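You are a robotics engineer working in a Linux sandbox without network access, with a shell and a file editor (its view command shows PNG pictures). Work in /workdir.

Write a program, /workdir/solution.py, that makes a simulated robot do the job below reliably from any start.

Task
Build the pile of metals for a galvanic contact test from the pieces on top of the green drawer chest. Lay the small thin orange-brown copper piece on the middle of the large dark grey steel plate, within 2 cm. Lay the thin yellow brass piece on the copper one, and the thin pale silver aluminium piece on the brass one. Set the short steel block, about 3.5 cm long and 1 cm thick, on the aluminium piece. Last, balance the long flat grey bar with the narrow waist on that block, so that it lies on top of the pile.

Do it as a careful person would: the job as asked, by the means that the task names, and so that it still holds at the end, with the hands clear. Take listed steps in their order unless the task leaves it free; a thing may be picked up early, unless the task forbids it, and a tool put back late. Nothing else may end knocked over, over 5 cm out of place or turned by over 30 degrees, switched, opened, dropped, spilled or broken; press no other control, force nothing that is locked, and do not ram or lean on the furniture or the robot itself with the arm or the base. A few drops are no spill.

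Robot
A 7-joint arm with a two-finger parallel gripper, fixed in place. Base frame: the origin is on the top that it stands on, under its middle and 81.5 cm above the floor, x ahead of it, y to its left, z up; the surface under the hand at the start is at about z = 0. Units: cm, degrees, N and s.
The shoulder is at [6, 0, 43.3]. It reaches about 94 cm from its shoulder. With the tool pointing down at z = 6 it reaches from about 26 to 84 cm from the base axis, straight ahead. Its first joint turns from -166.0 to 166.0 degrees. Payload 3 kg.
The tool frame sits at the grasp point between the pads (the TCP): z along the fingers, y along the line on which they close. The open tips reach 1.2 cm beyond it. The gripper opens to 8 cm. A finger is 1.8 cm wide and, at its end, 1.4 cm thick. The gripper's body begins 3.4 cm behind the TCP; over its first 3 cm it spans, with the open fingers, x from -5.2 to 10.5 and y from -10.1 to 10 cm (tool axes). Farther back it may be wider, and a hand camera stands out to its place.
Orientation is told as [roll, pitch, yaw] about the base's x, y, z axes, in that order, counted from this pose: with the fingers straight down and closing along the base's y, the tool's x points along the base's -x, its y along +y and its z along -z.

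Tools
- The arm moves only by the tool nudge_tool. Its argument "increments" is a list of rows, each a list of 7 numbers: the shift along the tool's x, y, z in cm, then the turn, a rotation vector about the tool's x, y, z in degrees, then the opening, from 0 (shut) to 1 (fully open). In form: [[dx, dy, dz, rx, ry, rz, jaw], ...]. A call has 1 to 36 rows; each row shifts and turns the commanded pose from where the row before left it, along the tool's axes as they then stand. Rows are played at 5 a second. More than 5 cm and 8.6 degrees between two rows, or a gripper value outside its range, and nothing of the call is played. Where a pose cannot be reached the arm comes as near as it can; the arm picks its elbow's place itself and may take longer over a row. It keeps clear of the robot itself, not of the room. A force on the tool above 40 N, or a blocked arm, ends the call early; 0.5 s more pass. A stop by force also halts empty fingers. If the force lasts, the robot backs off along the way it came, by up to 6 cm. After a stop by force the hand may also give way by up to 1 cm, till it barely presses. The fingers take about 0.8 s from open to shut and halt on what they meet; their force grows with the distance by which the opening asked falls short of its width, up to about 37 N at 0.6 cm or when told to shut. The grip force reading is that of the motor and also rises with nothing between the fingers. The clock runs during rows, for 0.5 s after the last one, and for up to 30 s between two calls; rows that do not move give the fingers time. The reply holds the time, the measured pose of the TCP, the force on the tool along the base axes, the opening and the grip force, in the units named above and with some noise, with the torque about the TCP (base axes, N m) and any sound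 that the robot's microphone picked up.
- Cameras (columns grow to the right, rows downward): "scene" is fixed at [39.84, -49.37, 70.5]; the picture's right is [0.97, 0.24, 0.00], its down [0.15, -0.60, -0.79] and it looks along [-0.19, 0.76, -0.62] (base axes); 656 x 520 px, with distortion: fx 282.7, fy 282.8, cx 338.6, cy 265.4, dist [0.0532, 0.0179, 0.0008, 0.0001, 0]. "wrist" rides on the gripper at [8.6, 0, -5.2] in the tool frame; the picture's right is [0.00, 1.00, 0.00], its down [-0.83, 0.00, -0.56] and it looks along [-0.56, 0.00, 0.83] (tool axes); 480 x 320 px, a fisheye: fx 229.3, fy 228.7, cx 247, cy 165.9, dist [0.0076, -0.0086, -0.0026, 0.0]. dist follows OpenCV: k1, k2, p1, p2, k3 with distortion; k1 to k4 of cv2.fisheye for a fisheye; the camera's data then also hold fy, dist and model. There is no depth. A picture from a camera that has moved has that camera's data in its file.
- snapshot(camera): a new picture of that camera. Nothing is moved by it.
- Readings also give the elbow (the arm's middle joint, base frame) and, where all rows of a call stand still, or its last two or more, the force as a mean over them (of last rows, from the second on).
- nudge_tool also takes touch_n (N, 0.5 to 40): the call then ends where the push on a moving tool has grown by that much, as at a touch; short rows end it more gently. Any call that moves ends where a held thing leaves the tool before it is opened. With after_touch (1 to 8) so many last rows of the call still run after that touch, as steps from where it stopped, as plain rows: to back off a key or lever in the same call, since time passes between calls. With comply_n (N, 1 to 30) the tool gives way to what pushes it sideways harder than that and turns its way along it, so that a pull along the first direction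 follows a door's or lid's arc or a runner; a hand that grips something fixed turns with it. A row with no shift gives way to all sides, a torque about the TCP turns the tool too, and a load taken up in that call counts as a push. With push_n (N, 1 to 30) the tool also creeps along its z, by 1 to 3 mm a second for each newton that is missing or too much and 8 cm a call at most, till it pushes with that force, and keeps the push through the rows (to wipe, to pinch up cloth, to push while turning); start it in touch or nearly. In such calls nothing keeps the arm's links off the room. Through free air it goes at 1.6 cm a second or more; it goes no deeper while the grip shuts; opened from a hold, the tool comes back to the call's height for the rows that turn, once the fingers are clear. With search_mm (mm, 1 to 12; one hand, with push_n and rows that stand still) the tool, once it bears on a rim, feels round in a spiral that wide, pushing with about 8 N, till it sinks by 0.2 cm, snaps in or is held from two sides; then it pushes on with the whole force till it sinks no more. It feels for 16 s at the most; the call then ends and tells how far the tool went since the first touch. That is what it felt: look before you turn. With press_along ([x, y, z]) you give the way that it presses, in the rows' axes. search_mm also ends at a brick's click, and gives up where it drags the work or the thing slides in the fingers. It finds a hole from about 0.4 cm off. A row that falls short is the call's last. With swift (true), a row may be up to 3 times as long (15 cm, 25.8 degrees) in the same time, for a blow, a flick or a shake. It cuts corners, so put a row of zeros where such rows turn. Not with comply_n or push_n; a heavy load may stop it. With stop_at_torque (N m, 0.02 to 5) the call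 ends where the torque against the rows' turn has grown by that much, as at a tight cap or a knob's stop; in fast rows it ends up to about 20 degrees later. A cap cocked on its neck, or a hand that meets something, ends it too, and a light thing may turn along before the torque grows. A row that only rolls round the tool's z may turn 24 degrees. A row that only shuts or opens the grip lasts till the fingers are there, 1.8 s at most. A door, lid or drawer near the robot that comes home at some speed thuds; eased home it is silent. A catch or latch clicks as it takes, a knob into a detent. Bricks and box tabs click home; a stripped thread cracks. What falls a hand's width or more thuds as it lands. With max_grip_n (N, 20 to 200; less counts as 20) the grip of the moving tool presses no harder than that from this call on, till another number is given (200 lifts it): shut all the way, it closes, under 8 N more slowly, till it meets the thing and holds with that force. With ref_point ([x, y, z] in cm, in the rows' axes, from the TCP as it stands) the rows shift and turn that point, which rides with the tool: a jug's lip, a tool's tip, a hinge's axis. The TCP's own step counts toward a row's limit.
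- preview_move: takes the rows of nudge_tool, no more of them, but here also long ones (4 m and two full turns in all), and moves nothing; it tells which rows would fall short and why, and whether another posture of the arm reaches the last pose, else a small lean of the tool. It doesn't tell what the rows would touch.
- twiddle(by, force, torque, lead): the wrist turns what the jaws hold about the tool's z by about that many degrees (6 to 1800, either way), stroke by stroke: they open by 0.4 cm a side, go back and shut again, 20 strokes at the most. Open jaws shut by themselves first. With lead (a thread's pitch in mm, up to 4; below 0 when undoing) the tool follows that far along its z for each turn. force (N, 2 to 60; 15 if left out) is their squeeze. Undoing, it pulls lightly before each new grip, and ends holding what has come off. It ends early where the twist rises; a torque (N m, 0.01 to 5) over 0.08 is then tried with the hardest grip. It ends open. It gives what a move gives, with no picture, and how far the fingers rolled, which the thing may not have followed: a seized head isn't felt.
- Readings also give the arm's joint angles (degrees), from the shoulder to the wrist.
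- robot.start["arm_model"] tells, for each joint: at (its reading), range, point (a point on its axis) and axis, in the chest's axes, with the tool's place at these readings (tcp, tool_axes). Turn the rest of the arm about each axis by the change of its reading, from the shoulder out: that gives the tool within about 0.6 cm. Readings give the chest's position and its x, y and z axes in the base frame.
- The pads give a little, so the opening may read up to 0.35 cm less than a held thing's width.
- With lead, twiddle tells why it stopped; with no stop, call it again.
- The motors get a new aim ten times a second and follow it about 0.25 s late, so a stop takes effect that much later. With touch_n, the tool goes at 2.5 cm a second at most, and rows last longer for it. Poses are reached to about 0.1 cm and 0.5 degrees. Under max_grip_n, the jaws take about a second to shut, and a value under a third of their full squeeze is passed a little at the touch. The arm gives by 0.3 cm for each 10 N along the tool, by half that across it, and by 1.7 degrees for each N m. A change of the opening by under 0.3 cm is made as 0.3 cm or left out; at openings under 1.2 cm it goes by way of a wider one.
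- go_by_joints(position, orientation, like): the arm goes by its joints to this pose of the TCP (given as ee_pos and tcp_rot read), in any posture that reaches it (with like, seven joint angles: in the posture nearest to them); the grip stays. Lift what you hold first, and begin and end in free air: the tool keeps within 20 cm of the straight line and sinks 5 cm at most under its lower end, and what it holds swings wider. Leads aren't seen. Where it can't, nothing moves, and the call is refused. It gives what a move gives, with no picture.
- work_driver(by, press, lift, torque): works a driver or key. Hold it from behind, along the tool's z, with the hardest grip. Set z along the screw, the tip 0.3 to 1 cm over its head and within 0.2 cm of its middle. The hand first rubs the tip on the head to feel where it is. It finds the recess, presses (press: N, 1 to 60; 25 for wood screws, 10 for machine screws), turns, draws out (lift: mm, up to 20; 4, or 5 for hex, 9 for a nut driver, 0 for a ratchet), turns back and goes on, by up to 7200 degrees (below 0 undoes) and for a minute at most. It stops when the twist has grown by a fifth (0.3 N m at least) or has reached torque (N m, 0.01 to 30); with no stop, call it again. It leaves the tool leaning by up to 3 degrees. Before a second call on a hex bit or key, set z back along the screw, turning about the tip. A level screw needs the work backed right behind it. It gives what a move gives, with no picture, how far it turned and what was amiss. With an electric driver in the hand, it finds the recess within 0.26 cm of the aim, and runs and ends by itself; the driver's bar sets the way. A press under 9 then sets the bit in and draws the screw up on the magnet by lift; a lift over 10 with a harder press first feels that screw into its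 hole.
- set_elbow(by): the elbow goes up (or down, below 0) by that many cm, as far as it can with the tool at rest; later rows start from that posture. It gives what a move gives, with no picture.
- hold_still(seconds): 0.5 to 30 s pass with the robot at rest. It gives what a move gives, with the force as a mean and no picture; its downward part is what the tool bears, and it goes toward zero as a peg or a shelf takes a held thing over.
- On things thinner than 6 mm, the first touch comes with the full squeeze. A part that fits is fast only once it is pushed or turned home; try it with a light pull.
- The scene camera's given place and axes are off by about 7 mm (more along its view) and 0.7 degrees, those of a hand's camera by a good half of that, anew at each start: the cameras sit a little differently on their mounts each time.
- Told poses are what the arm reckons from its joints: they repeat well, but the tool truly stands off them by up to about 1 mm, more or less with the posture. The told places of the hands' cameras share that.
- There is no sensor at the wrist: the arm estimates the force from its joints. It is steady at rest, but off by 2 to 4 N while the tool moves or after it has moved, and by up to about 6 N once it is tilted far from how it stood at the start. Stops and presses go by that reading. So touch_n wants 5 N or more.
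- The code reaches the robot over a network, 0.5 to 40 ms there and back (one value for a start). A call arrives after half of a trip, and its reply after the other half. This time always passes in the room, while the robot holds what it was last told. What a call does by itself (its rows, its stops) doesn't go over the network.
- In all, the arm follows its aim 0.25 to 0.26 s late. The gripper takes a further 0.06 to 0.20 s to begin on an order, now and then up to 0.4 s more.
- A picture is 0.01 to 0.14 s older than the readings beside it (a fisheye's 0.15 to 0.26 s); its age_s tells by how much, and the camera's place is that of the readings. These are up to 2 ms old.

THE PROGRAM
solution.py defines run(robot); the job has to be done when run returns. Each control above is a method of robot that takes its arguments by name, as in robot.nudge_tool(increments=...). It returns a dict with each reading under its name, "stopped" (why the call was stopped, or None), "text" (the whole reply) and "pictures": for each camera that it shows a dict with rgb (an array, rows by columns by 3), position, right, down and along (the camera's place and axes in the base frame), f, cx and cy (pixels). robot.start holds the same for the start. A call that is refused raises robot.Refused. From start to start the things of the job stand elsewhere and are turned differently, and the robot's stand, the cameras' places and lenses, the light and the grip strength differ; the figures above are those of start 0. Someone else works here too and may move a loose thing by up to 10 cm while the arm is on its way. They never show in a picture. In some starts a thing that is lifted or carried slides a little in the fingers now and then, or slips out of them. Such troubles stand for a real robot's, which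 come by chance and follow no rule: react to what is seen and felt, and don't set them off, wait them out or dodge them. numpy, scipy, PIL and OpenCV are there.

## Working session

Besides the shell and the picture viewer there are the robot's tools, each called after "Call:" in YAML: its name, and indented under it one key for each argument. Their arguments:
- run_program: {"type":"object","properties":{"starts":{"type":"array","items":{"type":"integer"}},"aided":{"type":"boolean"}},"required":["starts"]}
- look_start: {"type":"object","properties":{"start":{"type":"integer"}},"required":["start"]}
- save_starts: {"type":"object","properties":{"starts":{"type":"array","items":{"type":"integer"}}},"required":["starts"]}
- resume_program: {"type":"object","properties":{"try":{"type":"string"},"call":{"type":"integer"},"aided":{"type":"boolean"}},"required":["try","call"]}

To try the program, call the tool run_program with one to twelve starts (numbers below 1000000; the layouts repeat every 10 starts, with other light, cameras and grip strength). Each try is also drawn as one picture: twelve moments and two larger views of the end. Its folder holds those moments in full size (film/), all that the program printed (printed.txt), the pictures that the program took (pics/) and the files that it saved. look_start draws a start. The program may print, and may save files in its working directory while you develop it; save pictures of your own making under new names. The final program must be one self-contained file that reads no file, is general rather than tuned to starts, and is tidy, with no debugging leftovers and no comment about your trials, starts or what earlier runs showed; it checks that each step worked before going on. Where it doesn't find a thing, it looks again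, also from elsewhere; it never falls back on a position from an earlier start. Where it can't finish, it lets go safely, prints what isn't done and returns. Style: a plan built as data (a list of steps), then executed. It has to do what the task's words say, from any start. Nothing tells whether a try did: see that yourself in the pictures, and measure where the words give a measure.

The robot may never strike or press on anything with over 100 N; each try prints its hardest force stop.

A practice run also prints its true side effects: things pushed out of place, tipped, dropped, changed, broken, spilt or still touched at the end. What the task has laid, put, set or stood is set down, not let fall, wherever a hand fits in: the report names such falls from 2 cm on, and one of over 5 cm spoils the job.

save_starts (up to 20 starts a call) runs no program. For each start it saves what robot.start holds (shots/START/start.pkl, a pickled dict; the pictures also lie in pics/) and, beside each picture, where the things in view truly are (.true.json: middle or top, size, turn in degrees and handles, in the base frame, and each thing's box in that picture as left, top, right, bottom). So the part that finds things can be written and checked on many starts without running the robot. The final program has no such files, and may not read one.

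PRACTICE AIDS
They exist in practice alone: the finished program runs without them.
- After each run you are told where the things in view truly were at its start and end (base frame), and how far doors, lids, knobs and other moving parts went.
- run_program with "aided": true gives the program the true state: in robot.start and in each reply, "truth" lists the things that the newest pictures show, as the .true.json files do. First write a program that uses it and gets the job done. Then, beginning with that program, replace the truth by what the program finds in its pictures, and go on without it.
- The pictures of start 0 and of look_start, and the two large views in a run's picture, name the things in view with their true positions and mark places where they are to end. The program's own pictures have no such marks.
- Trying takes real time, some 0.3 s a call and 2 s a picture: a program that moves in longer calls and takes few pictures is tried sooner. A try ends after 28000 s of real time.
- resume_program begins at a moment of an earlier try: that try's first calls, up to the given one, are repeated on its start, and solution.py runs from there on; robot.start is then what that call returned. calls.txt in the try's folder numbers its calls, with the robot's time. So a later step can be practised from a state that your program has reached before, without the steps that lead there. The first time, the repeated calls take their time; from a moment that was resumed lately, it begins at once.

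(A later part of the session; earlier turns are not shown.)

```bash
cd /workdir/dev; cat p1_model.py p2_vision.py
```

```text
"""Build the pile of metals for a galvanic contact test.

The program surveys the top of the drawer chest with the wrist camera, finds the pieces by
their outlines and then works through PLAN.  Each step is checked by touch, by the width of
the grip and by a picture, and is done again where the check fails.

Lengths are in cm and angles in degrees, in the robot's base frame unless said otherwise.
A pose of the hand is (x, y, z, yaw, tilt): yaw turns it about the vertical, and tilt leans
it about the line on which the fingers close, raising the wrist camera when above zero.
"""
import itertools
from collections import Counter
from contextlib import suppress
from dataclasses import dataclass, replace

import cv2
import numpy as np
from scipy.optimize import least_squares
from scipy.spatial.transform import Rotation


# ---------------------------------------------------------------- the things and the plan

@dataclass(frozen=True)
class Kind:
    """A flat thing; width is that at its middle, and ends = (length, width) of wider ends."""
    name: str
    length: float
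    width: float
    thick: float
    colour: str = "grey"
    ends: tuple = ()

    def sides(self):
        """The straight stretches of the outline, anticlockwise, each as (from, to) in x + iy."""
        a, b = self.length / 2, self.width / 2
        if not self.ends:
            half = [(a - b * 1j, a + b * 1j), (a + b * 1j, -a + b * 1j)]
        else:
            c, d = a - self.ends[0], self.ends[1] / 2
            waist = c - 3 * (d - b)
            half = [(c - d * 1j, a - d * 1j), (a - d * 1j, a + d * 1j), (a + d * 1j, c + d * 1j),
                    (waist + b * 1j, -waist + b * 1j)]
        return half + [(-p, -q) for p, q in half]


@dataclass(frozen=True)
class Thing:
    """Where a thing lies: its middle as x + iy, its turn and the height of its underside."""
    kind: Kind
    place: complex
    yaw: float
    z: float = 0.0

    @property
    def top(self):
        return self.z + self.kind.thick

    def box(self):
        """(middle, half sizes, yaw) of the box that holds the thing."""
        kind = self.kind
        width = kind.ends[1] if kind.ends else kind.width
        return ((self.place.real, self.place.imag, self.z + kind.thick / 2),
                (kind.length / 2, width / 2, kind.thick / 2), self.yaw)


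@dataclass(frozen=True)
class Step:
    """Put piece on the middle of onto, no farther from that middle than within."""
    piece: Kind
    onto: Kind
    within: float


PLATE = Kind("steel plate", 14.0, 10.0, 0.8)
COPPER = Kind("copper piece", 5.0, 2.5, 0.3, colour="orange")
BRASS = Kind("brass piece", 5.0, 2.5, 0.3, colour="yellow")
ALUMINIUM = Kind("aluminium piece", 5.0, 2.5, 0.3)
BLOCK = Kind("steel block", 3.5, 1.4, 1.0)
BAR = Kind("flat bar", 15.0, 1.25, 0.4, ends=(2.8, 2.2))
TAPE = Kind("tape measure", 7.2, 3.4, 6.7, colour="blue")

PLAN = [
    Step(COPPER, onto=PLATE, within=1.2),
    Step(BRASS, onto=COPPER, within=0.8),
    Step(ALUMINIUM, onto=BRASS, within=0.8),
    Step(BLOCK, onto=ALUMINIUM, within=0.8),
    Step(BAR, onto=BLOCK, within=1.0),
]


class Setback(Exception):
    """Something did not go as planned; the step may be tried again."""


# ---------------------------------------------------------------- geometry

DOWN = np.diag([-1.0, 1.0, -1.0])               # the tool's axes with the fingers straight down
SHOULDER = np.array([6.0, 0.0, 43.3])
UPPER_ARM, FOREARM, FOREARM_BEND = 32.7, 39.3, np.radians(12.1)
WRIST_BACK, WRIST_ASIDE = 20.7, 8.8             # from the TCP to the wrist's middle
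ARM_BALLS = [(0, 0), (0, 7.6), (11, 7.3), (19, 3.5), (27, 0), (38, 0)]      # (up the forearm, left)
ARM_RADII = np.array([5.5, 5.2, 3.8, 5.2, 6.5, 11.0])
STAND = ((-2.7, 4.35, 8.3), (17.3, 17.05, 1.7), 0.0)     # the slab that carries the arm
ROBOT_FOOT = ((1.5, 0.0, 17.0), (11.5, 9.0, 7.0), 0.0)
PEDESTAL_RADIUS = 11.5
COLUMN_RADIUS = 8.0
TIP_AHEAD, TIP_HALF_WIDTH = 1.25, 0.9           # the fingertips, from the TCP
FULL_OPENING = 8.0
WALL_MARGIN = 2.3                               # the wall's rail and posts stand out from it
LENS = np.array([8.6, 0.0, -5.2])               # the wrist camera, in the tool's frame
LENS_AXES = np.array([[0, 1, 0], [-0.83, 0, -0.56], [-0.56, 0, 0.83]])


def turn(angle):
    """The unit complex number for an angle."""
    return np.exp(1j * np.radians(angle))


def heading(angle):
    return np.array([np.cos(np.radians(angle)), np.sin(np.radians(angle))])


def bearing(place):
    """The direction of a place, x + iy, from the shoulder."""
    return np.degrees(np.angle(place - SHOULDER[0]))


def wrap(angle, period=360.0):
    return (angle + period / 2) % period - period / 2


def spots(flat, z):
    """Points in space from places given as x + iy and heights."""
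    return np.stack(np.broadcast_arrays(flat.real, flat.imag, z), axis=-1)


def tool_axes(poses):
    return Rotation.from_euler("ZY", np.asarray(poses)[..., 3:5], degrees=True).as_matrix() @ DOWN


def tip_drop(tilt):
    """How far the lowest corner of the fingertips lies under the TCP."""
    return TIP_AHEAD * np.cos(np.radians(tilt)) + TIP_HALF_WIDTH * abs(np.sin(np.radians(tilt)))


def box_distance(points, box, rounding=0.0):
    """Signed distance of points from an upright box."""
    middle, half, yaw = box
    flat = (points[..., 0] - middle[0] + 1j * (points[..., 1] - middle[1])) * turn(-yaw)
    outside = [abs(along) - size + rounding
               for along, size in zip((flat.real, flat.imag, points[..., 2] - middle[2]), half)]
    deepest = np.maximum(np.maximum(outside[0], outside[1]), outside[2])
    return np.sqrt(sum(np.maximum(o, 0) ** 2 for o in outside)) + np.minimum(deepest, 0) - rounding


def box_balls(low, high, radius):
    """Balls (x, y, z, radius) that line a box from inside."""
    axes = [np.linspace(a + radius, b - radius, 1 + int(np.ceil((b - a) / (2 * radius) - 1.001)))
            for a, b in zip(low, high)]
    return np.array([(*p, radius) for p in itertools.product(*axes)
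                     if any(c in (axis[0], axis[-1]) for c, axis in zip(p, axes))])


def thing_balls(box, radius, inflate=False):
    """Balls that line an upright box; inflate thickens a box that is too thin for them."""
    middle, half, yaw = box
    half = np.maximum(half, radius * inflate)
    balls = box_balls(-half, half, radius)
    flat = (balls[:, 0] + 1j * balls[:, 1]) * turn(yaw)
    return np.c_[spots(flat, balls[:, 2]) + middle, balls[:, 3]]


FINGER = np.vstack([box_balls((-0.9, 0.0, -0.8), (0.9, 1.45, TIP_AHEAD), 0.35),
                    box_balls((-1.05, 0.6, -3.4), (1.05, 2.65, -0.8), 0.55)])
HAND = np.vstack([
    box_balls((-2.1, -10.2, -6.0), (2.1, 10.2, -3.4), 0.8),
    box_balls((-2.9, -10.3, -11.0), (2.9, 10.3, -6.0), 1.3),
    box_balls((-5.2, -1.5, -7.9), (-2.5, 1.5, -4.4), 0.6),
    [(x, 0, -9.1 + 0.42 * (x - 3), 0.6) for x in (3, 4, 5, 6, 7)],
    [(9.1, y, -6.3, 1.7) for y in (-0.5, 0.5)],
    [(x, -6.8, -13.0, 2.4) for x in (-1, 1)],
    [(0, 0, -13.5, 4.4), (0, 0, -17.5, 4.6), (0, 0, -21.5, 5.0), (0, 0, -25.5, 5.0)]])
BASE_BALLS = np.vstack([thing_balls(STAND, 1.7), thing_balls(ROBOT_FOOT, 4.0)])


def carried_along(thing, before, after):
    """Where a thing lies once what carries it has gone from before to after."""
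    change = wrap(after.yaw - before.yaw, 180)
    return replace(thing, place=after.place + (thing.place - before.place) * turn(change),
                   yaw=thing.yaw + change)


def finger_balls(opening):
    """The balls of both fingers, in the tool's frame."""
    left = FINGER + (0, opening / 2, 0, 0)
    return np.vstack([left, left * (1, -1, 1, 1)])


def placed(balls, poses):
    """Middles of balls given in the tool's frame, for each pose: poses x balls x 3."""
    poses = np.atleast_2d(poses)
    return poses[:, None, :3] + balls[:, :3] @ tool_axes(poses).transpose(0, 2, 1)


def plain_roll(poses):
    """The reading of the last joint where the wrist lies straight towards the shoulder."""
    axes = tool_axes(poses)
    outward = ((poses[:, :3] - WRIST_BACK * axes[:, :, 2] - SHOULDER) * (1, 1, 0))[:, None] @ axes
    roughly = bearing(poses[:, 0] + 1j * poses[:, 1]) - poses[:, 3]
    return roughly + wrap(np.degrees(np.arctan2(outward[:, 0, 1], -outward[:, 0, 0])) - roughly)


def arm_shape(poses, swivel):
    """The arm for each pose, with its wrist swung round the tool's axis by swivel.

    Returns the middles of balls along it, whose radii are ARM_RADII, and how much room the
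    joints have left, scaled to compare with cm.
    """
    axes, roll = tool_axes(poses), plain_roll(poses) + swivel
    along = axes[:, :, 2]
    out = turn(roll).imag[:, None] * axes[:, :, 1] - turn(roll).real[:, None] * axes[:, :, 0]
    left = np.cross(out, along)
    wrist = poses[:, :3] - WRIST_BACK * along - WRIST_ASIDE * out
    reach = np.linalg.norm(wrist - SHOULDER, axis=1)
    ahead, below = (((wrist - SHOULDER) * axis).sum(1) for axis in (out, along))
    cosine = (reach ** 2 + FOREARM ** 2 - UPPER_ARM ** 2) / (2 * reach * FOREARM)
    cosine = np.cos(np.arccos(np.clip(cosine, -1, 1)) + FOREARM_BEND) * reach / np.hypot(ahead, below)
    hinge = np.arctan2(ahead, below) - np.arccos(np.clip(cosine, -1, 1))
    forearm = np.sin(hinge)[:, None] * out + np.cos(hinge)[:, None] * along
    middles = np.stack([wrist - back * forearm + aside * left for back, aside in ARM_BALLS], axis=1)
    return middles, np.min([3 * (reach - 20.0), 71.5 - reach, 50 * (0.99 - cosine),
                            (np.degrees(hinge) + 34) / 2, (roll + 200) / 5, (110 - roll) / 5], axis=0)


@dataclass(frozen=True)
class Top:
    """The top of the chest, in axes turned by yaw: it ends at far and spans right to left.

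    wall is the place, across the top, of the wall behind its left or its right edge.
    """
    yaw: float
    far: float
    right: float
    left: float
    wall: float = np.inf

    def local(self, points):
        return (points[..., 0] + 1j * points[..., 1]) * turn(-self.yaw)

    def inside(self, points):
        """How far points lie inside the top's edges."""
        flat = self.local(points)
        return np.min([self.far - flat.real, self.left - flat.imag, flat.imag - self.right], axis=0)

    def before_wall(self, points):
        """How far points lie before the wall."""
        return np.sign(self.wall) * (self.wall - self.local(points).imag)


# ---------------------------------------------------------------- seeing

class View:
    """A picture with its camera.  Balls given as blocked mark what hides the top in it."""

    def __init__(self, camera, blocked, mount=None):
        self.camera, self.blocked = camera, blocked
        self.log = np.log(camera["rgb"].astype(np.float32) + 10)
        self.remount(mount)

    def placing(self, mount):
        """The camera's place and axes, corrected by mount: a shift and a turn in its own axes."""
        axes = np.array([self.camera[name] for name in ("right", "down", "along")]).T
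        return (self.camera["position"] + axes @ mount[:3],
                axes @ Rotation.from_rotvec(mount[3:], degrees=True).as_matrix())

    def remount(self, mount):
        """Adopt a correction of the camera's mount; None while it is not known."""
        self.position, self.axes = self.placing(np.zeros(6) if mount is None else mount)
        height, width = self.log.shape[:2]
        free = np.zeros((height, width), np.uint8)
        if self.camera["model"] == "fisheye":
            cv2.circle(free, (width // 2, height // 2), int(0.485 * width), 1, -1)
        else:
            free[:] = 1
        slack = 0.7 if mount is None else 0.15
        ranges = np.linalg.norm(self.blocked[:, :3] - self.position, axis=1)
        for ball, distance, pixel in zip(self.blocked, ranges, self.project(self.blocked[:, :3])):
            if distance > 4 and pixel[0] > -999:
                radius = 1.25 * self.camera["f"] * (ball[3] + slack) / distance
                cv2.circle(free, tuple(pixel.astype(int).tolist()), int(radius), 0, -1)
        self.free = free

    def project(self, points, mount=None):
        """The pixels of points; far outside the picture for points beside or behind the lens."""
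        camera, k = self.camera, self.camera["dist"]
        position, axes = (self.position, self.axes) if mount is None else self.placing(mount)
        x, y, z = np.moveaxis((points - position) @ axes, -1, 0)
        aside = np.hypot(x, y) + 1e-9
        angle = np.arctan2(aside, z)
        if camera["model"] == "fisheye":
            scale = angle * np.polyval([*k[3::-1], 1], angle ** 2) / aside
            u, v = x * scale, y * scale
        else:
            x, y = x / np.maximum(z, 0.1), y / np.maximum(z, 0.1)
            square = x * x + y * y
            scale = np.polyval([k[4], k[1], k[0], 1], square)
            u = x * scale + 2 * k[2] * x * y + k[3] * (square + 2 * x * x)
            v = y * scale + 2 * k[3] * x * y + k[2] * (square + 2 * y * y)
        pixels = np.stack([camera["f"] * u + camera["cx"], camera["fy"] * v + camera["cy"]], -1)
        pixels[angle > 1.2] = -9999
        return pixels

    def sample(self, points, image=None):
        """The picture's values at a grid of points, and which of these points it shows."""
        pixels = self.project(points).astype(np.float32)
        values = cv2.remap(self.log if image is None else image, pixels, None, cv2.INTER_LINEAR,
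                           borderMode=cv2.BORDER_REPLICATE)
        return values, cv2.remap(self.free, pixels, None, cv2.INTER_NEAREST) > 0

    def edges(self, grid, z):
        """The edges seen on a level grid, and where it is seen.

        Each edge is a complex number: its size tells how clear the edge is, from 0 to 1, and
        its angle is twice that of the edge's normal, so that dark on light equals light on dark.
        """
        cell = abs(grid[0, 1] - grid[0, 0])
        values, seen = self.sample(spots(grid, z))
        if seen.mean() < 0.02:
            return np.zeros(grid.shape, np.complex64), np.zeros(grid.shape, bool)
        pixel = np.linalg.norm(spots(grid[seen][::17], z) - self.position, axis=1).mean()
        blur = max(1.0, 1.1 * pixel / self.camera["f"] / cell)
        values = cv2.GaussianBlur(values, (0, 0), blur)
        slope = cv2.Sobel(values, -1, 1, 0) + 1j * cv2.Sobel(values, -1, 0, 1)
        slope *= (grid[0, 1] - grid[0, 0]) / cell
        power = (abs(slope) ** 2).mean(-1).astype(np.float32)
        near = np.ones((2 * round(1.5 * blur) + 1,) * 2, np.uint8)
        clear = (slope ** 2).mean(-1) / (cv2.dilate(power, near) + 8 * np.median(power[seen]))
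        seen = cv2.erode(seen.astype(np.uint8), near) > 0
        return (clear * seen).astype(np.complex64), seen

    def tint(self, thing):
        """The thing's colour against what lies around it: log red, green, blue; or None."""
        steps = np.linspace(-1, 1, 9)
        square = steps[None] + 1j * steps[:, None]
        face = 0.4 * (square.real * thing.kind.length + 1j * square.imag * thing.kind.width)
        own, own_seen = self.sample(spots(thing.place + face * turn(thing.yaw), thing.top))
        around, around_seen = self.sample(spots(thing.place + 6 * square, 0.0))
        if own_seen.mean() < 0.3 or around_seen.mean() < 0.2:
            return None
        return np.median(own[own_seen], axis=0) - np.median(around[around_seen], axis=0)


def level_grid(middle, half_length, half_width, cell, yaw=0.0):
    """A grid of places, as x + iy, round a middle."""
    along, across = (np.arange(-round(half / cell), round(half / cell) + 1) * cell
                     for half in (half_length, half_width))
    return middle + (along[None] + 1j * across[:, None]) * turn(yaw)


def top_grid(top, cell):
    middle = (top.far + 5) / 2 + 1j * (top.left + top.right) / 2
    return level_grid(middle * turn(top.yaw), (top.far - 5) / 2 + 4,
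                      (top.left - top.right) / 2 + 4, cell, top.yaw)


def outline(kind, spacing):
    """Points along a kind's outline, their outward normals, and the side that each is on."""
    points, normals, sides = [], [], []
    for side, (start, end) in enumerate(kind.sides()):
        count = int(np.clip(abs(end - start) / spacing, 4, 24))
        points.append(start + (end - start) * (np.arange(count) + 1) / (count + 1))
        normals += [(end - start) / abs(end - start) / 1j] * count
        sides += [side] * count
    return np.concatenate(points), np.array(normals), np.array(sides)


def colour_of(thing, views):
    """Whether the thing looks orange, yellow or grey; None where no view shows it."""
    tints = [tint for tint in (view.tint(thing) for view in views) if tint is not None]
    if not tints:
        return None
    red, green, blue = np.array(tints).T
    if np.median(red - blue) < 0.3:
        return "grey"
    return "orange" if np.median((red - green) / np.maximum(red - blue, 0.1)) > 0.34 else "yellow"


class Outline:
    """Measures how well a kind's outline matches the edges that some views show near a guess."""
    CELL = 0.06

    def __init__(self, guess, views, reach):
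        self.guess = guess
        self.points, self.normals, sides = outline(guess.kind, 0.2)
        self.by_side = np.eye(sides.max() + 1, dtype=np.float32)[sides]
        half_length, half_width, _ = guess.box()[1]
        self.grid = level_grid(guess.place, half_length + reach + 1,
                               half_width + reach + 1 + 0.25 * half_length, self.CELL, guess.yaw)
        self.layers = []
        outward = self.normals * turn(guess.yaw)
        for view in views:
            lens = complex(*view.position[:2]) - guess.place
            foot = ((lens - self.points * turn(guess.yaw)) / outward).real
            foot_shows = foot * guess.kind.thick / (view.position[2] - guess.z) > 0.3
            for z, weights in ((guess.top, np.ones(len(sides))), (guess.z, 0.5 * foot_shows)):
                if weights.any():
                    clear, seen = view.edges(self.grid, z)
                    self.layers.append((np.dstack([clear.real, clear.imag, seen]), weights))

    def scores(self, shifts, turns):
        """The match, from 0 to 1, for shifts (x + iy along the guess's axes) and turns."""
        spin = turn(turns)[:, None]
        cells = (shifts[:, None] + self.points * spin) / self.CELL
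        rows, columns = self.grid.shape
        cells = np.dstack([cells.real + columns // 2, cells.imag + rows // 2]).astype(np.float32)
        doubled = (self.normals * spin * turn(self.guess.yaw)) ** 2
        match, weight = 0.0, 0.0
        for layer, weights in self.layers:
            real, imaginary, seen = np.moveaxis(cv2.remap(layer, cells, None, cv2.INTER_LINEAR), 2, 0)
            match = match + ((real * doubled.real + imaginary * doubled.imag) * weights) @ self.by_side
            weight = weight + (seen * weights) @ self.by_side
        counts = self.by_side.sum(0)
        shown = np.minimum(weight / counts, 1)
        sides = np.maximum(match / (weight + 1e-3), 0) + 0.02
        return ((np.sqrt(sides) * shown).sum(1) / np.maximum(shown.sum(1), 0.7 * len(counts))) ** 2


def fit(guess, views, reach=(0.6, 0.6), twist=6.0):
    """The best match within reach (along, across) and twist of a guess: (thing, score)."""
    matcher = Outline(guess, views, max(reach))
    shift, angle = 0j, 0.0
    cell, angle_cell = 0.14, min(4.0, 24 / guess.kind.length)
    for _ in range(3):
        shifts, turns = np.meshgrid(level_grid(shift, *reach, cell).ravel(),
                                    angle + level_grid(0, twist, 0, angle_cell).real)
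        shifts, turns = shifts.ravel(), turns.ravel()
        scores = np.concatenate([matcher.scores(shifts[i:i + 4000], turns[i:i + 4000])
                                 for i in range(0, len(shifts), 4000)])
        shift, angle = shifts[scores.argmax()], turns[scores.argmax()]
        reach, twist, cell, angle_cell = (cell, cell), angle_cell, cell / 3, angle_cell / 3
    return (replace(guess, place=guess.place + shift * turn(guess.yaw), yaw=guess.yaw + angle),
            float(scores.max()))


def proposals(kind, views, grid, z, allowed, count):
    """The places on a grid where a kind's outline fits best, lying at height z."""
    cell = abs(grid[0, 1] - grid[0, 0])
    grid_yaw = np.degrees(np.angle(grid[0, 1] - grid[0, 0]))
    maps = [view.edges(grid, z + kind.thick) for view in views]
    clear = sum(edges for edges, _ in maps) / (sum(seen for _, seen in maps) + 0.5)
    clear = cv2.GaussianBlur(np.dstack([clear.real, clear.imag]).astype(np.float32), (0, 0),
                             0.1 / cell)
    points, normals, sides = outline(kind, 0.3)
    pad = int(np.ceil(abs(points).max() / cell)) + 1
    real, imaginary = (np.pad(clear[..., part], pad) for part in (0, 1))
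    rows, columns = grid.shape
    best, best_yaw = np.zeros(grid.shape, np.float32), np.zeros(grid.shape)
    for yaw in np.arange(0, 180, min(7.5, 45 / kind.length)):
        cells = points * turn(yaw) / cell + pad * (1 + 1j)
        score = 0
        for side in range(sides.max() + 1):
            doubled = (normals[sides == side][0] * turn(yaw + grid_yaw)) ** 2
            facing = real * float(doubled.real) + imaginary * float(doubled.imag)
            stretch = [facing[round(c.imag):, round(c.real):][:rows, :columns]
                       for c in cells[sides == side]]
            score = score + np.sqrt(np.maximum(sum(stretch) / len(stretch), 0))
        best_yaw[score > best] = yaw + grid_yaw
        best = np.maximum(best, score)
    best *= allowed
    found = []
    while len(found) < count and best.max() > 0:
        at = np.unravel_index(best.argmax(), best.shape)
        found.append(Thing(kind, grid[at], best_yaw[at], z))
        best[abs(grid - grid[at]) < 1.5] = 0
    return found


def search(kind, views, top, supports):
    """Matches of the right colour on the top or on the supports: (thing, score), the best first."""
    grid = top_grid(top, 0.15)
    allowed = top.inside(spots(grid, 0.0)) > -1
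    for support in supports:
        allowed &= box_distance(spots(grid, support.z + 0.1), support.box()) > 0
    guesses = proposals(kind, views, grid, 0.0, allowed, 6)
    for support in supports:
        if support.kind != kind:
            grid = level_grid(support.place, *np.add(support.box()[1][:2], kind.length / 2 + 1),
                              0.15, support.yaw)
            allowed = box_distance(spots(grid, support.top), support.box()) < 0.3
            guesses += proposals(kind, views, grid, support.top, allowed, 2)
    matches = [fit(guess, views) for guess in guesses]
    return sorted((match for match in matches if colour_of(match[0], views) == kind.colour),
                  key=lambda match: -match[1])


def find_top(views, towards):
    """The dark, plain, level rectangle that reaches out from the robot, roughly towards an angle."""
    grid = level_grid(0j, 110, 110, 0.5)
    votes = np.zeros(grid.shape, np.float32)
    for view in views:
        smooth = cv2.GaussianBlur(view.log, (0, 0), 1.2)
        grey = smooth.mean(-1)
        grain = cv2.blur(abs(grey - cv2.GaussianBlur(grey, (0, 0), 3)), (7, 7))
        looks = np.dstack([grey, grain, smooth[..., 1] - smooth[..., 0]])
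        values, seen = view.sample(spots(grid, 0.0), looks)
        grey, grain, green = np.moveaxis(values, -1, 0)
        near = seen & (abs(grid) < 70) & ((grid * turn(-towards)).real > 10)
        if near.sum() < 100:
            continue
        plain = grain < max(0.022, 2.5 * np.percentile(grain[near], 10))
        sample = near & plain & (grey <= np.percentile(grey[near & plain], 50))
        neutral = abs(green - np.median(green[sample])) < 0.09
        dark = grey < np.median(grey[sample]) + 0.42
        votes += seen * np.where(plain & neutral & dark, 1, -1)
    votes = np.clip(votes, -1, 1)

    def best_at(yaw):
        strip = level_grid(55 * turn(yaw), 45, 60, 0.5, yaw) / 0.5 + 220 * (1 + 1j)
        sums = cv2.remap(votes, strip.real.astype(np.float32), strip.imag.astype(np.float32),
                         cv2.INTER_LINEAR).cumsum(1)
        left, right = sums[120:].cumsum(0), sums[119::-1].cumsum(0)
        far = (left.max(0) + right.max(0)).argmax()
        return (left[:, far].max() + right[:, far].max(),
                Top(yaw, 10.25 + far / 2, -0.75 - right[:, far].argmax() / 2,
                    0.25 + left[:, far].argmax() / 2))

    yaw = max(np.arange(towards - 75, towards + 76, 2.5), key=lambda angle: best_at(angle)[0])
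    return max((best_at(yaw + change) for change in np.arange(-2.5, 2.6, 0.25)),
               key=lambda result: result[0])[1]


def find_wall(views, top):
    """The top with its wall: the upright plane behind a long edge on which the views agree."""
    along, heights = np.arange(15, top.far, 0.2), np.arange(3.0, 20.0, 2.0)[:, None]

    def agreement(across, change):
        line = (along.mean() + 1j * across + (along - along.mean()) * turn(change)) * turn(top.yaw)
        joints = []
        for view in views:
            values, seen = view.sample(spots(line, heights))
            grey = values.mean(-1)
            fine = cv2.blur(grey, (3, 1)) - cv2.blur(grey, (15, 1))
            joints.append(np.clip(fine, -0.15, 0.15) * seen)
        power = np.square(joints).sum()
        return (np.square(sum(joints)).sum() - power) / (power + 1)

    behind = np.arange(-1, 14, 0.3)
    across = max([*top.left + behind, *top.right - behind], key=lambda a: agreement(a, 0))
    across, change = max(itertools.product(across + np.arange(-0.9, 1, 0.15), np.arange(-3, 3.1, 0.5)),
                         key=lambda plane: agreement(*plane))
    if agreement(across, change) < 0.4:
        return None
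    shift = along.mean() * np.radians(change)
    return Top(top.yaw + change, top.far, top.right - shift, top.left - shift, across - shift)


def find_mount(views, top):
    """The correction of the wrist camera's mount that makes the views agree, or None.

    The small bright pieces serve as landmarks.
    """
    grid = top_grid(top, 0.2)
    on_top = top.inside(spots(grid, 0.0)) > -3
    marks, sightings = [], []
    for view in views:
        for guess in proposals(COPPER, [view], grid, 0.0, on_top, 4):
            thing, score = fit(guess, [view], reach=(0.3, 0.3), twist=5)
            if score > 0.55:
                marks += [thing] * all(abs(mark.place - thing.place) > 3 for mark in marks)
                number = np.argmin([abs(mark.place - thing.place) for mark in marks])
                sightings.append((number, view, view.project(spots(thing.place, [thing.top]))[0]))
    if len(sightings) < len(marks) + 5:
        return None

    def misses(unknowns):
        mount, shifts = unknowns[:6], unknowns[6::2] + 1j * unknowns[7::2]
        pixels = [view.project(spots(marks[n].place + shifts[n], [marks[n].top]), mount)[0] - seen
                  for n, view, seen in sightings]
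        return np.concatenate([*pixels, 0.6 * mount, 0.01 * unknowns[6:]])

    return least_squares(misses, np.zeros(6 + 2 * len(marks)), loss="soft_l1", f_scale=0.4).x[:6]


def find_tape(views, top):
    """The tape measure, by the blue disc on each of its upright faces; or None."""
    grid = top_grid(top, 0.5)
    blues = []
    for view in views:
        smooth = cv2.GaussianBlur(view.log, (0, 0), 1.0)
        blue = smooth[..., 2] - smooth[..., 0]
        blues.append(np.clip((blue - np.median(blue[view.free > 0]) - 0.2) / 0.2, 0, 1))
    votes = sum(cv2.blur(np.multiply(*view.sample(spots(grid, TAPE.thick / 2), blue)), (9, 9)) ** 0.5
                for view, blue in zip(views, blues))
    votes = np.nan_to_num(votes) * (top.inside(spots(grid, 0.0)) > 0)
    ring = turn(np.arange(0, 360, 22.5))
    disc = np.concatenate([2.3 * ring, 3.2 * ring[ring.imag < 0.8]])
    wanted = np.where(abs(disc) < 2.7, 1.0, -1.0)
    middle, yaw, score = grid.ravel()[votes.argmax()], 0.0, 0.0
    for reach, cell, twist, angle_cell in ((3.0, 0.5, 90, 10), (0.6, 0.15, 10, 2.5)):
        middles, yaws = (a.ravel() for a in np.meshgrid(
            level_grid(middle, reach, reach, cell), yaw + level_grid(0, twist, 0, angle_cell).real))
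        scores = np.zeros(len(yaws))
        for view, blue in zip(views, blues):
            side = np.sign(((complex(*view.position[:2]) - middles) * turn(-yaws)).imag)
            flat = middles[:, None] + (disc.real + 1.6j * side[:, None]) * turn(yaws)[:, None]
            scores += np.multiply(*view.sample(spots(flat, 3.3 + disc.imag), blue)) @ wanted / len(ring)
        middle, yaw, score = middles[scores.argmax()], yaws[scores.argmax()], scores.max()
    return Thing(TAPE, middle, yaw) if score > 0.6 else None
```

```bash
cd /workdir/dev; cat p3_motion.py
```

```text
# ---------------------------------------------------------------- finding a way

POSE_SCALE = np.array([1, 1, 1, 0.2, 0.3])      # makes turns comparable with shifts
UP = np.array([0.0, 0.0, 1.0, 0.0, 0.0])
SWIVELS = np.arange(0, 49, 8)                   # by which the forearm may be swung off the wall
SWIVEL_DRIFT = 10                               # how far it may swing by itself in a short move
NO_LOAD = np.zeros((0, 4))


def distance(poses, other):
    return np.linalg.norm((poses - other) * POSE_SCALE, axis=-1)


def hand_pose(place, z, yaw, tilt=0.0):
    """A pose at x + iy, with the yaw counted the way round that the wrist can turn."""
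    easiest = bearing(place) + 45
    return np.array([place.real, place.imag, z, easiest + wrap(yaw - easiest), tilt])


@dataclass(frozen=True)
class Hold:
    """How the hand stands to a piece.

    It is turned by angle against the piece and leans by tilt.  The piece's middle lies at offset
    (ahead + i left) from the TCP, and its underside lies lower by height.
    """
    angle: float
    tilt: float
    offset: complex
    height: float
    opening: float

    @property
    def awkward(self):
        """Whether the hold is only good for bringing the piece out into the open."""
        return (abs(wrap(self.angle, 90)) > 10 or abs(self.tilt) > 25
                or self.height < tip_drop(self.tilt) - 0.3)

    def pose(self, piece):
        yaw = piece.yaw + self.angle
        return hand_pose(piece.place - self.offset * turn(yaw), piece.z + self.height, yaw, self.tilt)

    def piece(self, kind, pose):
        place = complex(*pose[:2]) + self.offset * turn(pose[3])
        return Thing(kind, place, pose[3] - self.angle, pose[2] - self.height)

    def load(self, kind):
        """The balls of the held piece, in the tool's frame."""
        pose = np.array([0, 0, 0, 0, self.tilt])
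        balls = thing_balls(self.piece(kind, pose).box(), 0.3, inflate=True)
        return np.c_[balls[:, :3] @ tool_axes(pose), balls[:, 3]]


def holds_for(kind):
    """All the ways to take a kind of piece, as (cost, hold), the plainest first."""
    holds = []
    for angle, skew, tilt, shift, play in itertools.product(
            (0, 180, 90, 270), (0, 15, -15, 25, -25, 35, -35, 42, -42),
            (0, 8, -8, 16, -16, 30, 40, 48), (0, 1, -1), (1.0, 0.5)):
        lengthwise = angle % 180 != 0
        span, run = (kind.length, kind.width) if lengthwise else (kind.width, kind.length)
        swept = span * turn(skew).real + min(run, 5.0) * abs(turn(skew).imag)
        if swept + 2 * play <= FULL_OPENING:
            lowest_corner = TIP_AHEAD * turn(tilt).imag - np.sign(tilt) * 0.5 * turn(tilt).real
            offset = shift * min(run / 4, 1.2) * turn(-skew) - lowest_corner
            hold = Hold(angle + skew, tilt, offset, tip_drop(tilt), swept + 2 * play)
            holds.append((4 * lengthwise + 0.5 * abs(skew) + 0.7 * abs(tilt) + 5 * abs(shift)
                          + 8 * (1 - play) + 30 * hold.awkward, hold))
    return sorted(holds, key=lambda option: option[0])


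class Room:
    """What the hand, with its opening and its load, has to keep clear of."""

    def __init__(self, top, things, opening, load=NO_LOAD):
        self.top, self.things = top, things
        self.balls = np.vstack([load, finger_balls(opening), HAND])
        self.boxes = [(STAND, 0.55), (ROBOT_FOOT, 1.5)] + [
            (thing.box(), 0.8 if thing.kind == TAPE else 0.2) for thing in things]

    def forearm_gap(self, poses, swivel):
        """The room to spare between the wall and an arm that is swung away from it by swivel."""
        middles, _ = arm_shape(poses, np.sign(self.top.wall) * (swivel - SWIVEL_DRIFT))
        return (self.top.before_wall(middles) - ARM_RADII).min(1) - WALL_MARGIN

    def gaps(self, poses):
        """For each pose, the room to spare from each obstacle and limit; below 0 is too little."""
        poses = np.atleast_2d(poses)
        off_wall = np.minimum(self.forearm_gap(poses.repeat(len(SWIVELS), 0), np.tile(SWIVELS, len(poses))),
                              1.0).reshape(len(poses), -1)
        arm, joint_room = arm_shape(poses, np.sign(self.top.wall) * SWIVELS[off_wall.argmax(1)])
        points = np.concatenate([placed(self.balls, poses), arm[:, :3]], axis=1)
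        radii = np.concatenate([self.balls[:, 3], ARM_RADII[:3]])
        places, heights = points[..., 0] + 1j * points[..., 1], points[..., 2]
        gaps = [box_distance(points, box) - margin for box, margin in self.boxes] + [
            self.top.before_wall(points) - WALL_MARGIN, abs(places - SHOULDER[0]) - COLUMN_RADIUS,
            np.maximum(abs(places) - PEDESTAL_RADIUS, heights - STAND[0][2])]
        over_top = (heights - radii)[:, len(self.balls) - len(HAND):].min(1) - 0.6
        return np.column_stack([(gap - radii).min(1) for gap in gaps]
                               + [over_top, off_wall.max(1), joint_room])

    def gap(self, *poses):
        """The least room to spare on straight ways through some poses."""
        return min(self.gaps(np.linspace(start, end, int(distance(start, end) / 0.5) + 1, False)).min()
                   for start, end in zip(poses, poses[1:] + poses[-1:]))

    def advance(self, start, end, least):
        """How far the hand gets on the straight way from start to end, keeping the least gaps."""
        poses = np.linspace(start, end, int(distance(start, end) / 0.5) + 2)
        for first in range(1, len(poses), 16):
            too_near = (self.gaps(poses[first:first + 16]) < least).any(1)
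            if too_near.any():
                return poses[max(first + too_near.argmax() - 2, 0)]
        return end

    def route(self, start, goal, headroom):
        """Poses that lead from start to goal, no more than headroom above the higher of them."""
        random = np.random.default_rng(0)
        low = [10, self.top.right + 2, *(np.minimum(start, goal)[2:] - (0, 60, 0))]
        high = [self.top.far - 2, self.top.left - 2, *(np.maximum(start, goal)[2:] + (headroom, 60, 0))]
        for spare in (0.6, 0.0):
            least = np.minimum(self.gaps([start, goal]).min(0) - 0.08, spare)
            trees, aim = [[[start]], [[goal]]], goal
            for _ in range(300):
                paths = []
                for tree in trees:
                    path = min(tree, key=lambda branch: distance(branch[-1], aim))
                    aim = self.advance(path[-1], aim, least)
                    paths.append(path + [aim])
                    tree += [paths[-1]] * bool(distance(path[-1], aim) > 0)
                if distance(paths[0][-1], paths[1][-1]) == 0:
                    path = paths[0] + paths[1][-2::-1]
                    return self.shortened(path if path[0] is start else path[::-1], least)
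                trees.reverse()
                aim = random.uniform(low, high)
                aim[:2] = spots(complex(*aim[:2]) * turn(self.top.yaw), 0.0)[:2]
                aim += (trees[0][0][0] - aim) * random.choice([0, 0.5, 0.8])
        raise Setback("there is no free way for the hand")

    def shortened(self, path, least):
        """The turning points of a path with its corners cut, without its start."""
        ahead = [pose for start, end in zip(path, path[1:])
                 for pose in np.linspace(start, end, int(distance(start, end) / 5) + 2)[1:]]
        route = path[:1]
        while ahead:
            last = next((n for n in range(len(ahead) - 1, 0, -1)
                         if self.advance(route[-1], ahead[n], least) is ahead[n]), 0)
            route.append(ahead[last])
            ahead = ahead[last + 1:]
        return route[1:]

    def way_in(self, pose):
        """The roomiest way down to a pose: from above, aslant or nearly level; (gap, poses)."""
        ways = [(pose + (*(back * heading(pose[3])), rise, 0, 0), pose + 0.45 * UP, pose)
                for back, rise in ((0, 3.0), (3.0, 3.0), (4.0, 1.2), (5.0, 0.5))]
        return max(((self.gap(*way), way) for way in ways), key=lambda option: min(option[0], 0.2))

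    def lookouts(self, thing, near, heights, tilt):
        """Free poses from which the wrist camera shows a thing well, the best and nearest first."""
        poses = np.array([hand_pose(thing.place - (ahead + 1j * aside) * turn(near[3] + change), z,
                                    near[3] + change, tilt)
                          for change in (0, 20, -20, 45, -45, 90, -90, 135, -135, 180)
                          for ahead in (-3, 0, 4, 9) for aside in (0, 5, -5, 8, -8) for z in heights])
        poses = poses[self.gaps(poses).min(1) > 0.5]
        points = spots(thing.place + outline(thing.kind, 5.0)[0] * turn(thing.yaw), thing.top)
        tall = np.vstack([BASE_BALLS] + [thing_balls(other.box(), 1.7) for other in self.things
                                         if other.kind == TAPE])
        costs = []
        for pose in poses:
            in_tool = (points - pose[:3]) @ tool_axes(pose)
            right, down, along = ((in_tool - LENS) @ LENS_AXES.T).T
            shown = ((abs(right) < 1.1 * along) & (abs(down) < 0.7 * along)
                     & in_sight(LENS, in_tool, self.balls)
                     & in_sight(pose[:3] + tool_axes(pose) @ LENS, points, tall))
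            costs.append(distance(pose, near) + 80 * (1 - shown.mean()))
        return poses[np.argsort(costs)]


def in_sight(lens, points, balls):
    """Which points no ball hides from a lens."""
    balls = balls[np.linalg.norm(balls[:, :3] - lens, axis=1) > 4]
    rays, middles = points - lens, balls[:, :3] - lens
    share = np.clip(rays @ middles.T / (rays ** 2).sum(1, keepdims=True), 0, 1)
    misses = np.linalg.norm(share[..., None] * rays[:, None] - middles, axis=-1)
    return (misses > 1.25 * balls[:, 3] + 0.3).all(1)


# ---------------------------------------------------------------- moving

class Arm:
    """Moves the hand along straight lines between poses."""

    def __init__(self, robot):
        self.robot, self.reading = robot, robot.start
        self.opening = FULL_OPENING

    @property
    def attitude(self):
        return Rotation.from_euler("xyz", self.reading["tcp_rot"], degrees=True)

    @property
    def pose(self):
        x, y, z = self.reading["ee_pos"]
        return hand_pose(x + 1j * y, z, *self.attitude.as_euler("ZYX", degrees=True)[:2])

    @property
    def width(self):
        return self.reading["width"]

    @property
    def swivel(self):
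        return self.reading["joint angles"][6] - plain_roll(self.pose[None])[0]

    def rows(self, goal, pace):
        """The rows that lead to a goal, none of them longer than pace."""
        change = goal - self.pose
        longest = max(np.linalg.norm(change[:3]), np.linalg.norm(change[3:]) / min(3 * pace + 1, 7.5) * pace)
        poses = np.linspace(self.pose, goal, int(longest / pace) + 2)
        axes = tool_axes(poses)
        axes[0] = self.attitude.as_matrix() @ DOWN
        shifts = np.einsum("nij,ni->nj", axes[:-1], np.diff(poses[:, :3], axis=0))
        turns = Rotation.from_matrix(axes[:-1].transpose(0, 2, 1) @ axes[1:]).as_rotvec(degrees=True)
        return np.c_[shifts, turns, np.full(len(shifts), self.opening / FULL_OPENING)].tolist()

    def play(self, rows, **limits):
        """Play rows; returns why they were stopped, if they were."""
        for first in range(0, len(rows), 36):
            self.reading = self.robot.nudge_tool(increments=rows[first:first + 36], **limits)
            if self.reading["stopped"]:
                break
        return self.reading["stopped"]

    def move(self, goal, pace):
        stopped = self.play(self.rows(goal, pace))
        if stopped:
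            raise Setback(stopped)
        if distance(self.pose, goal) > 0.7:
            raise Setback("the arm did not get to where it was sent")

    def touch_down(self, expected, lowest):
        """Sink gently till the hand touches, no lower than lowest; tells whether it touched.

        A touch well above the expected height is tried again, as the force reading is noisy.
        """
        touched = False
        for _ in range(3):
            before = self.pose
            touched = bool(self.play(self.rows(before + (lowest - before[2]) * UP, 0.1), touch_n=6))
            if not touched or self.pose[2] < expected + 0.15 or before[2] - self.pose[2] < 0.05:
                break
        return touched

    def set_opening(self, opening):
        self.opening = opening
        self.play([[0, 0, 0, 0, 0, 0, opening / FULL_OPENING]] * 2)

    def by_joints(self, position, orientation, joints):
        self.reading = self.robot.go_by_joints(position=list(map(float, position)),
                                               orientation=list(map(float, orientation)),
                                               like=list(map(float, joints)))
        if self.reading["stopped"]:
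            raise Setback(self.reading["stopped"])

    def straighten(self, pose):
        """Go to an upright pose in free air, with the elbow straight above the arm."""
        towards = bearing(complex(*pose[:2]))
        self.by_joints(pose[:3], (0, 0, wrap(pose[3])), (towards, -4, 0, 156, 0, 27, towards - pose[3]))

    def swing(self, angle):
        """Swing the forearm round the tool's axis, by up to an angle, with the tool at rest."""
        self.by_joints(self.reading["ee_pos"], self.reading["tcp_rot"],
                       np.add(self.reading["joint angles"], (0, 0, 0, 0, -angle, 0, angle)))

    def picture(self):
        self.reading = self.robot.hold_still(seconds=0.5)
        return self.robot.snapshot(camera="wrist")["pictures"]["wrist"]
```

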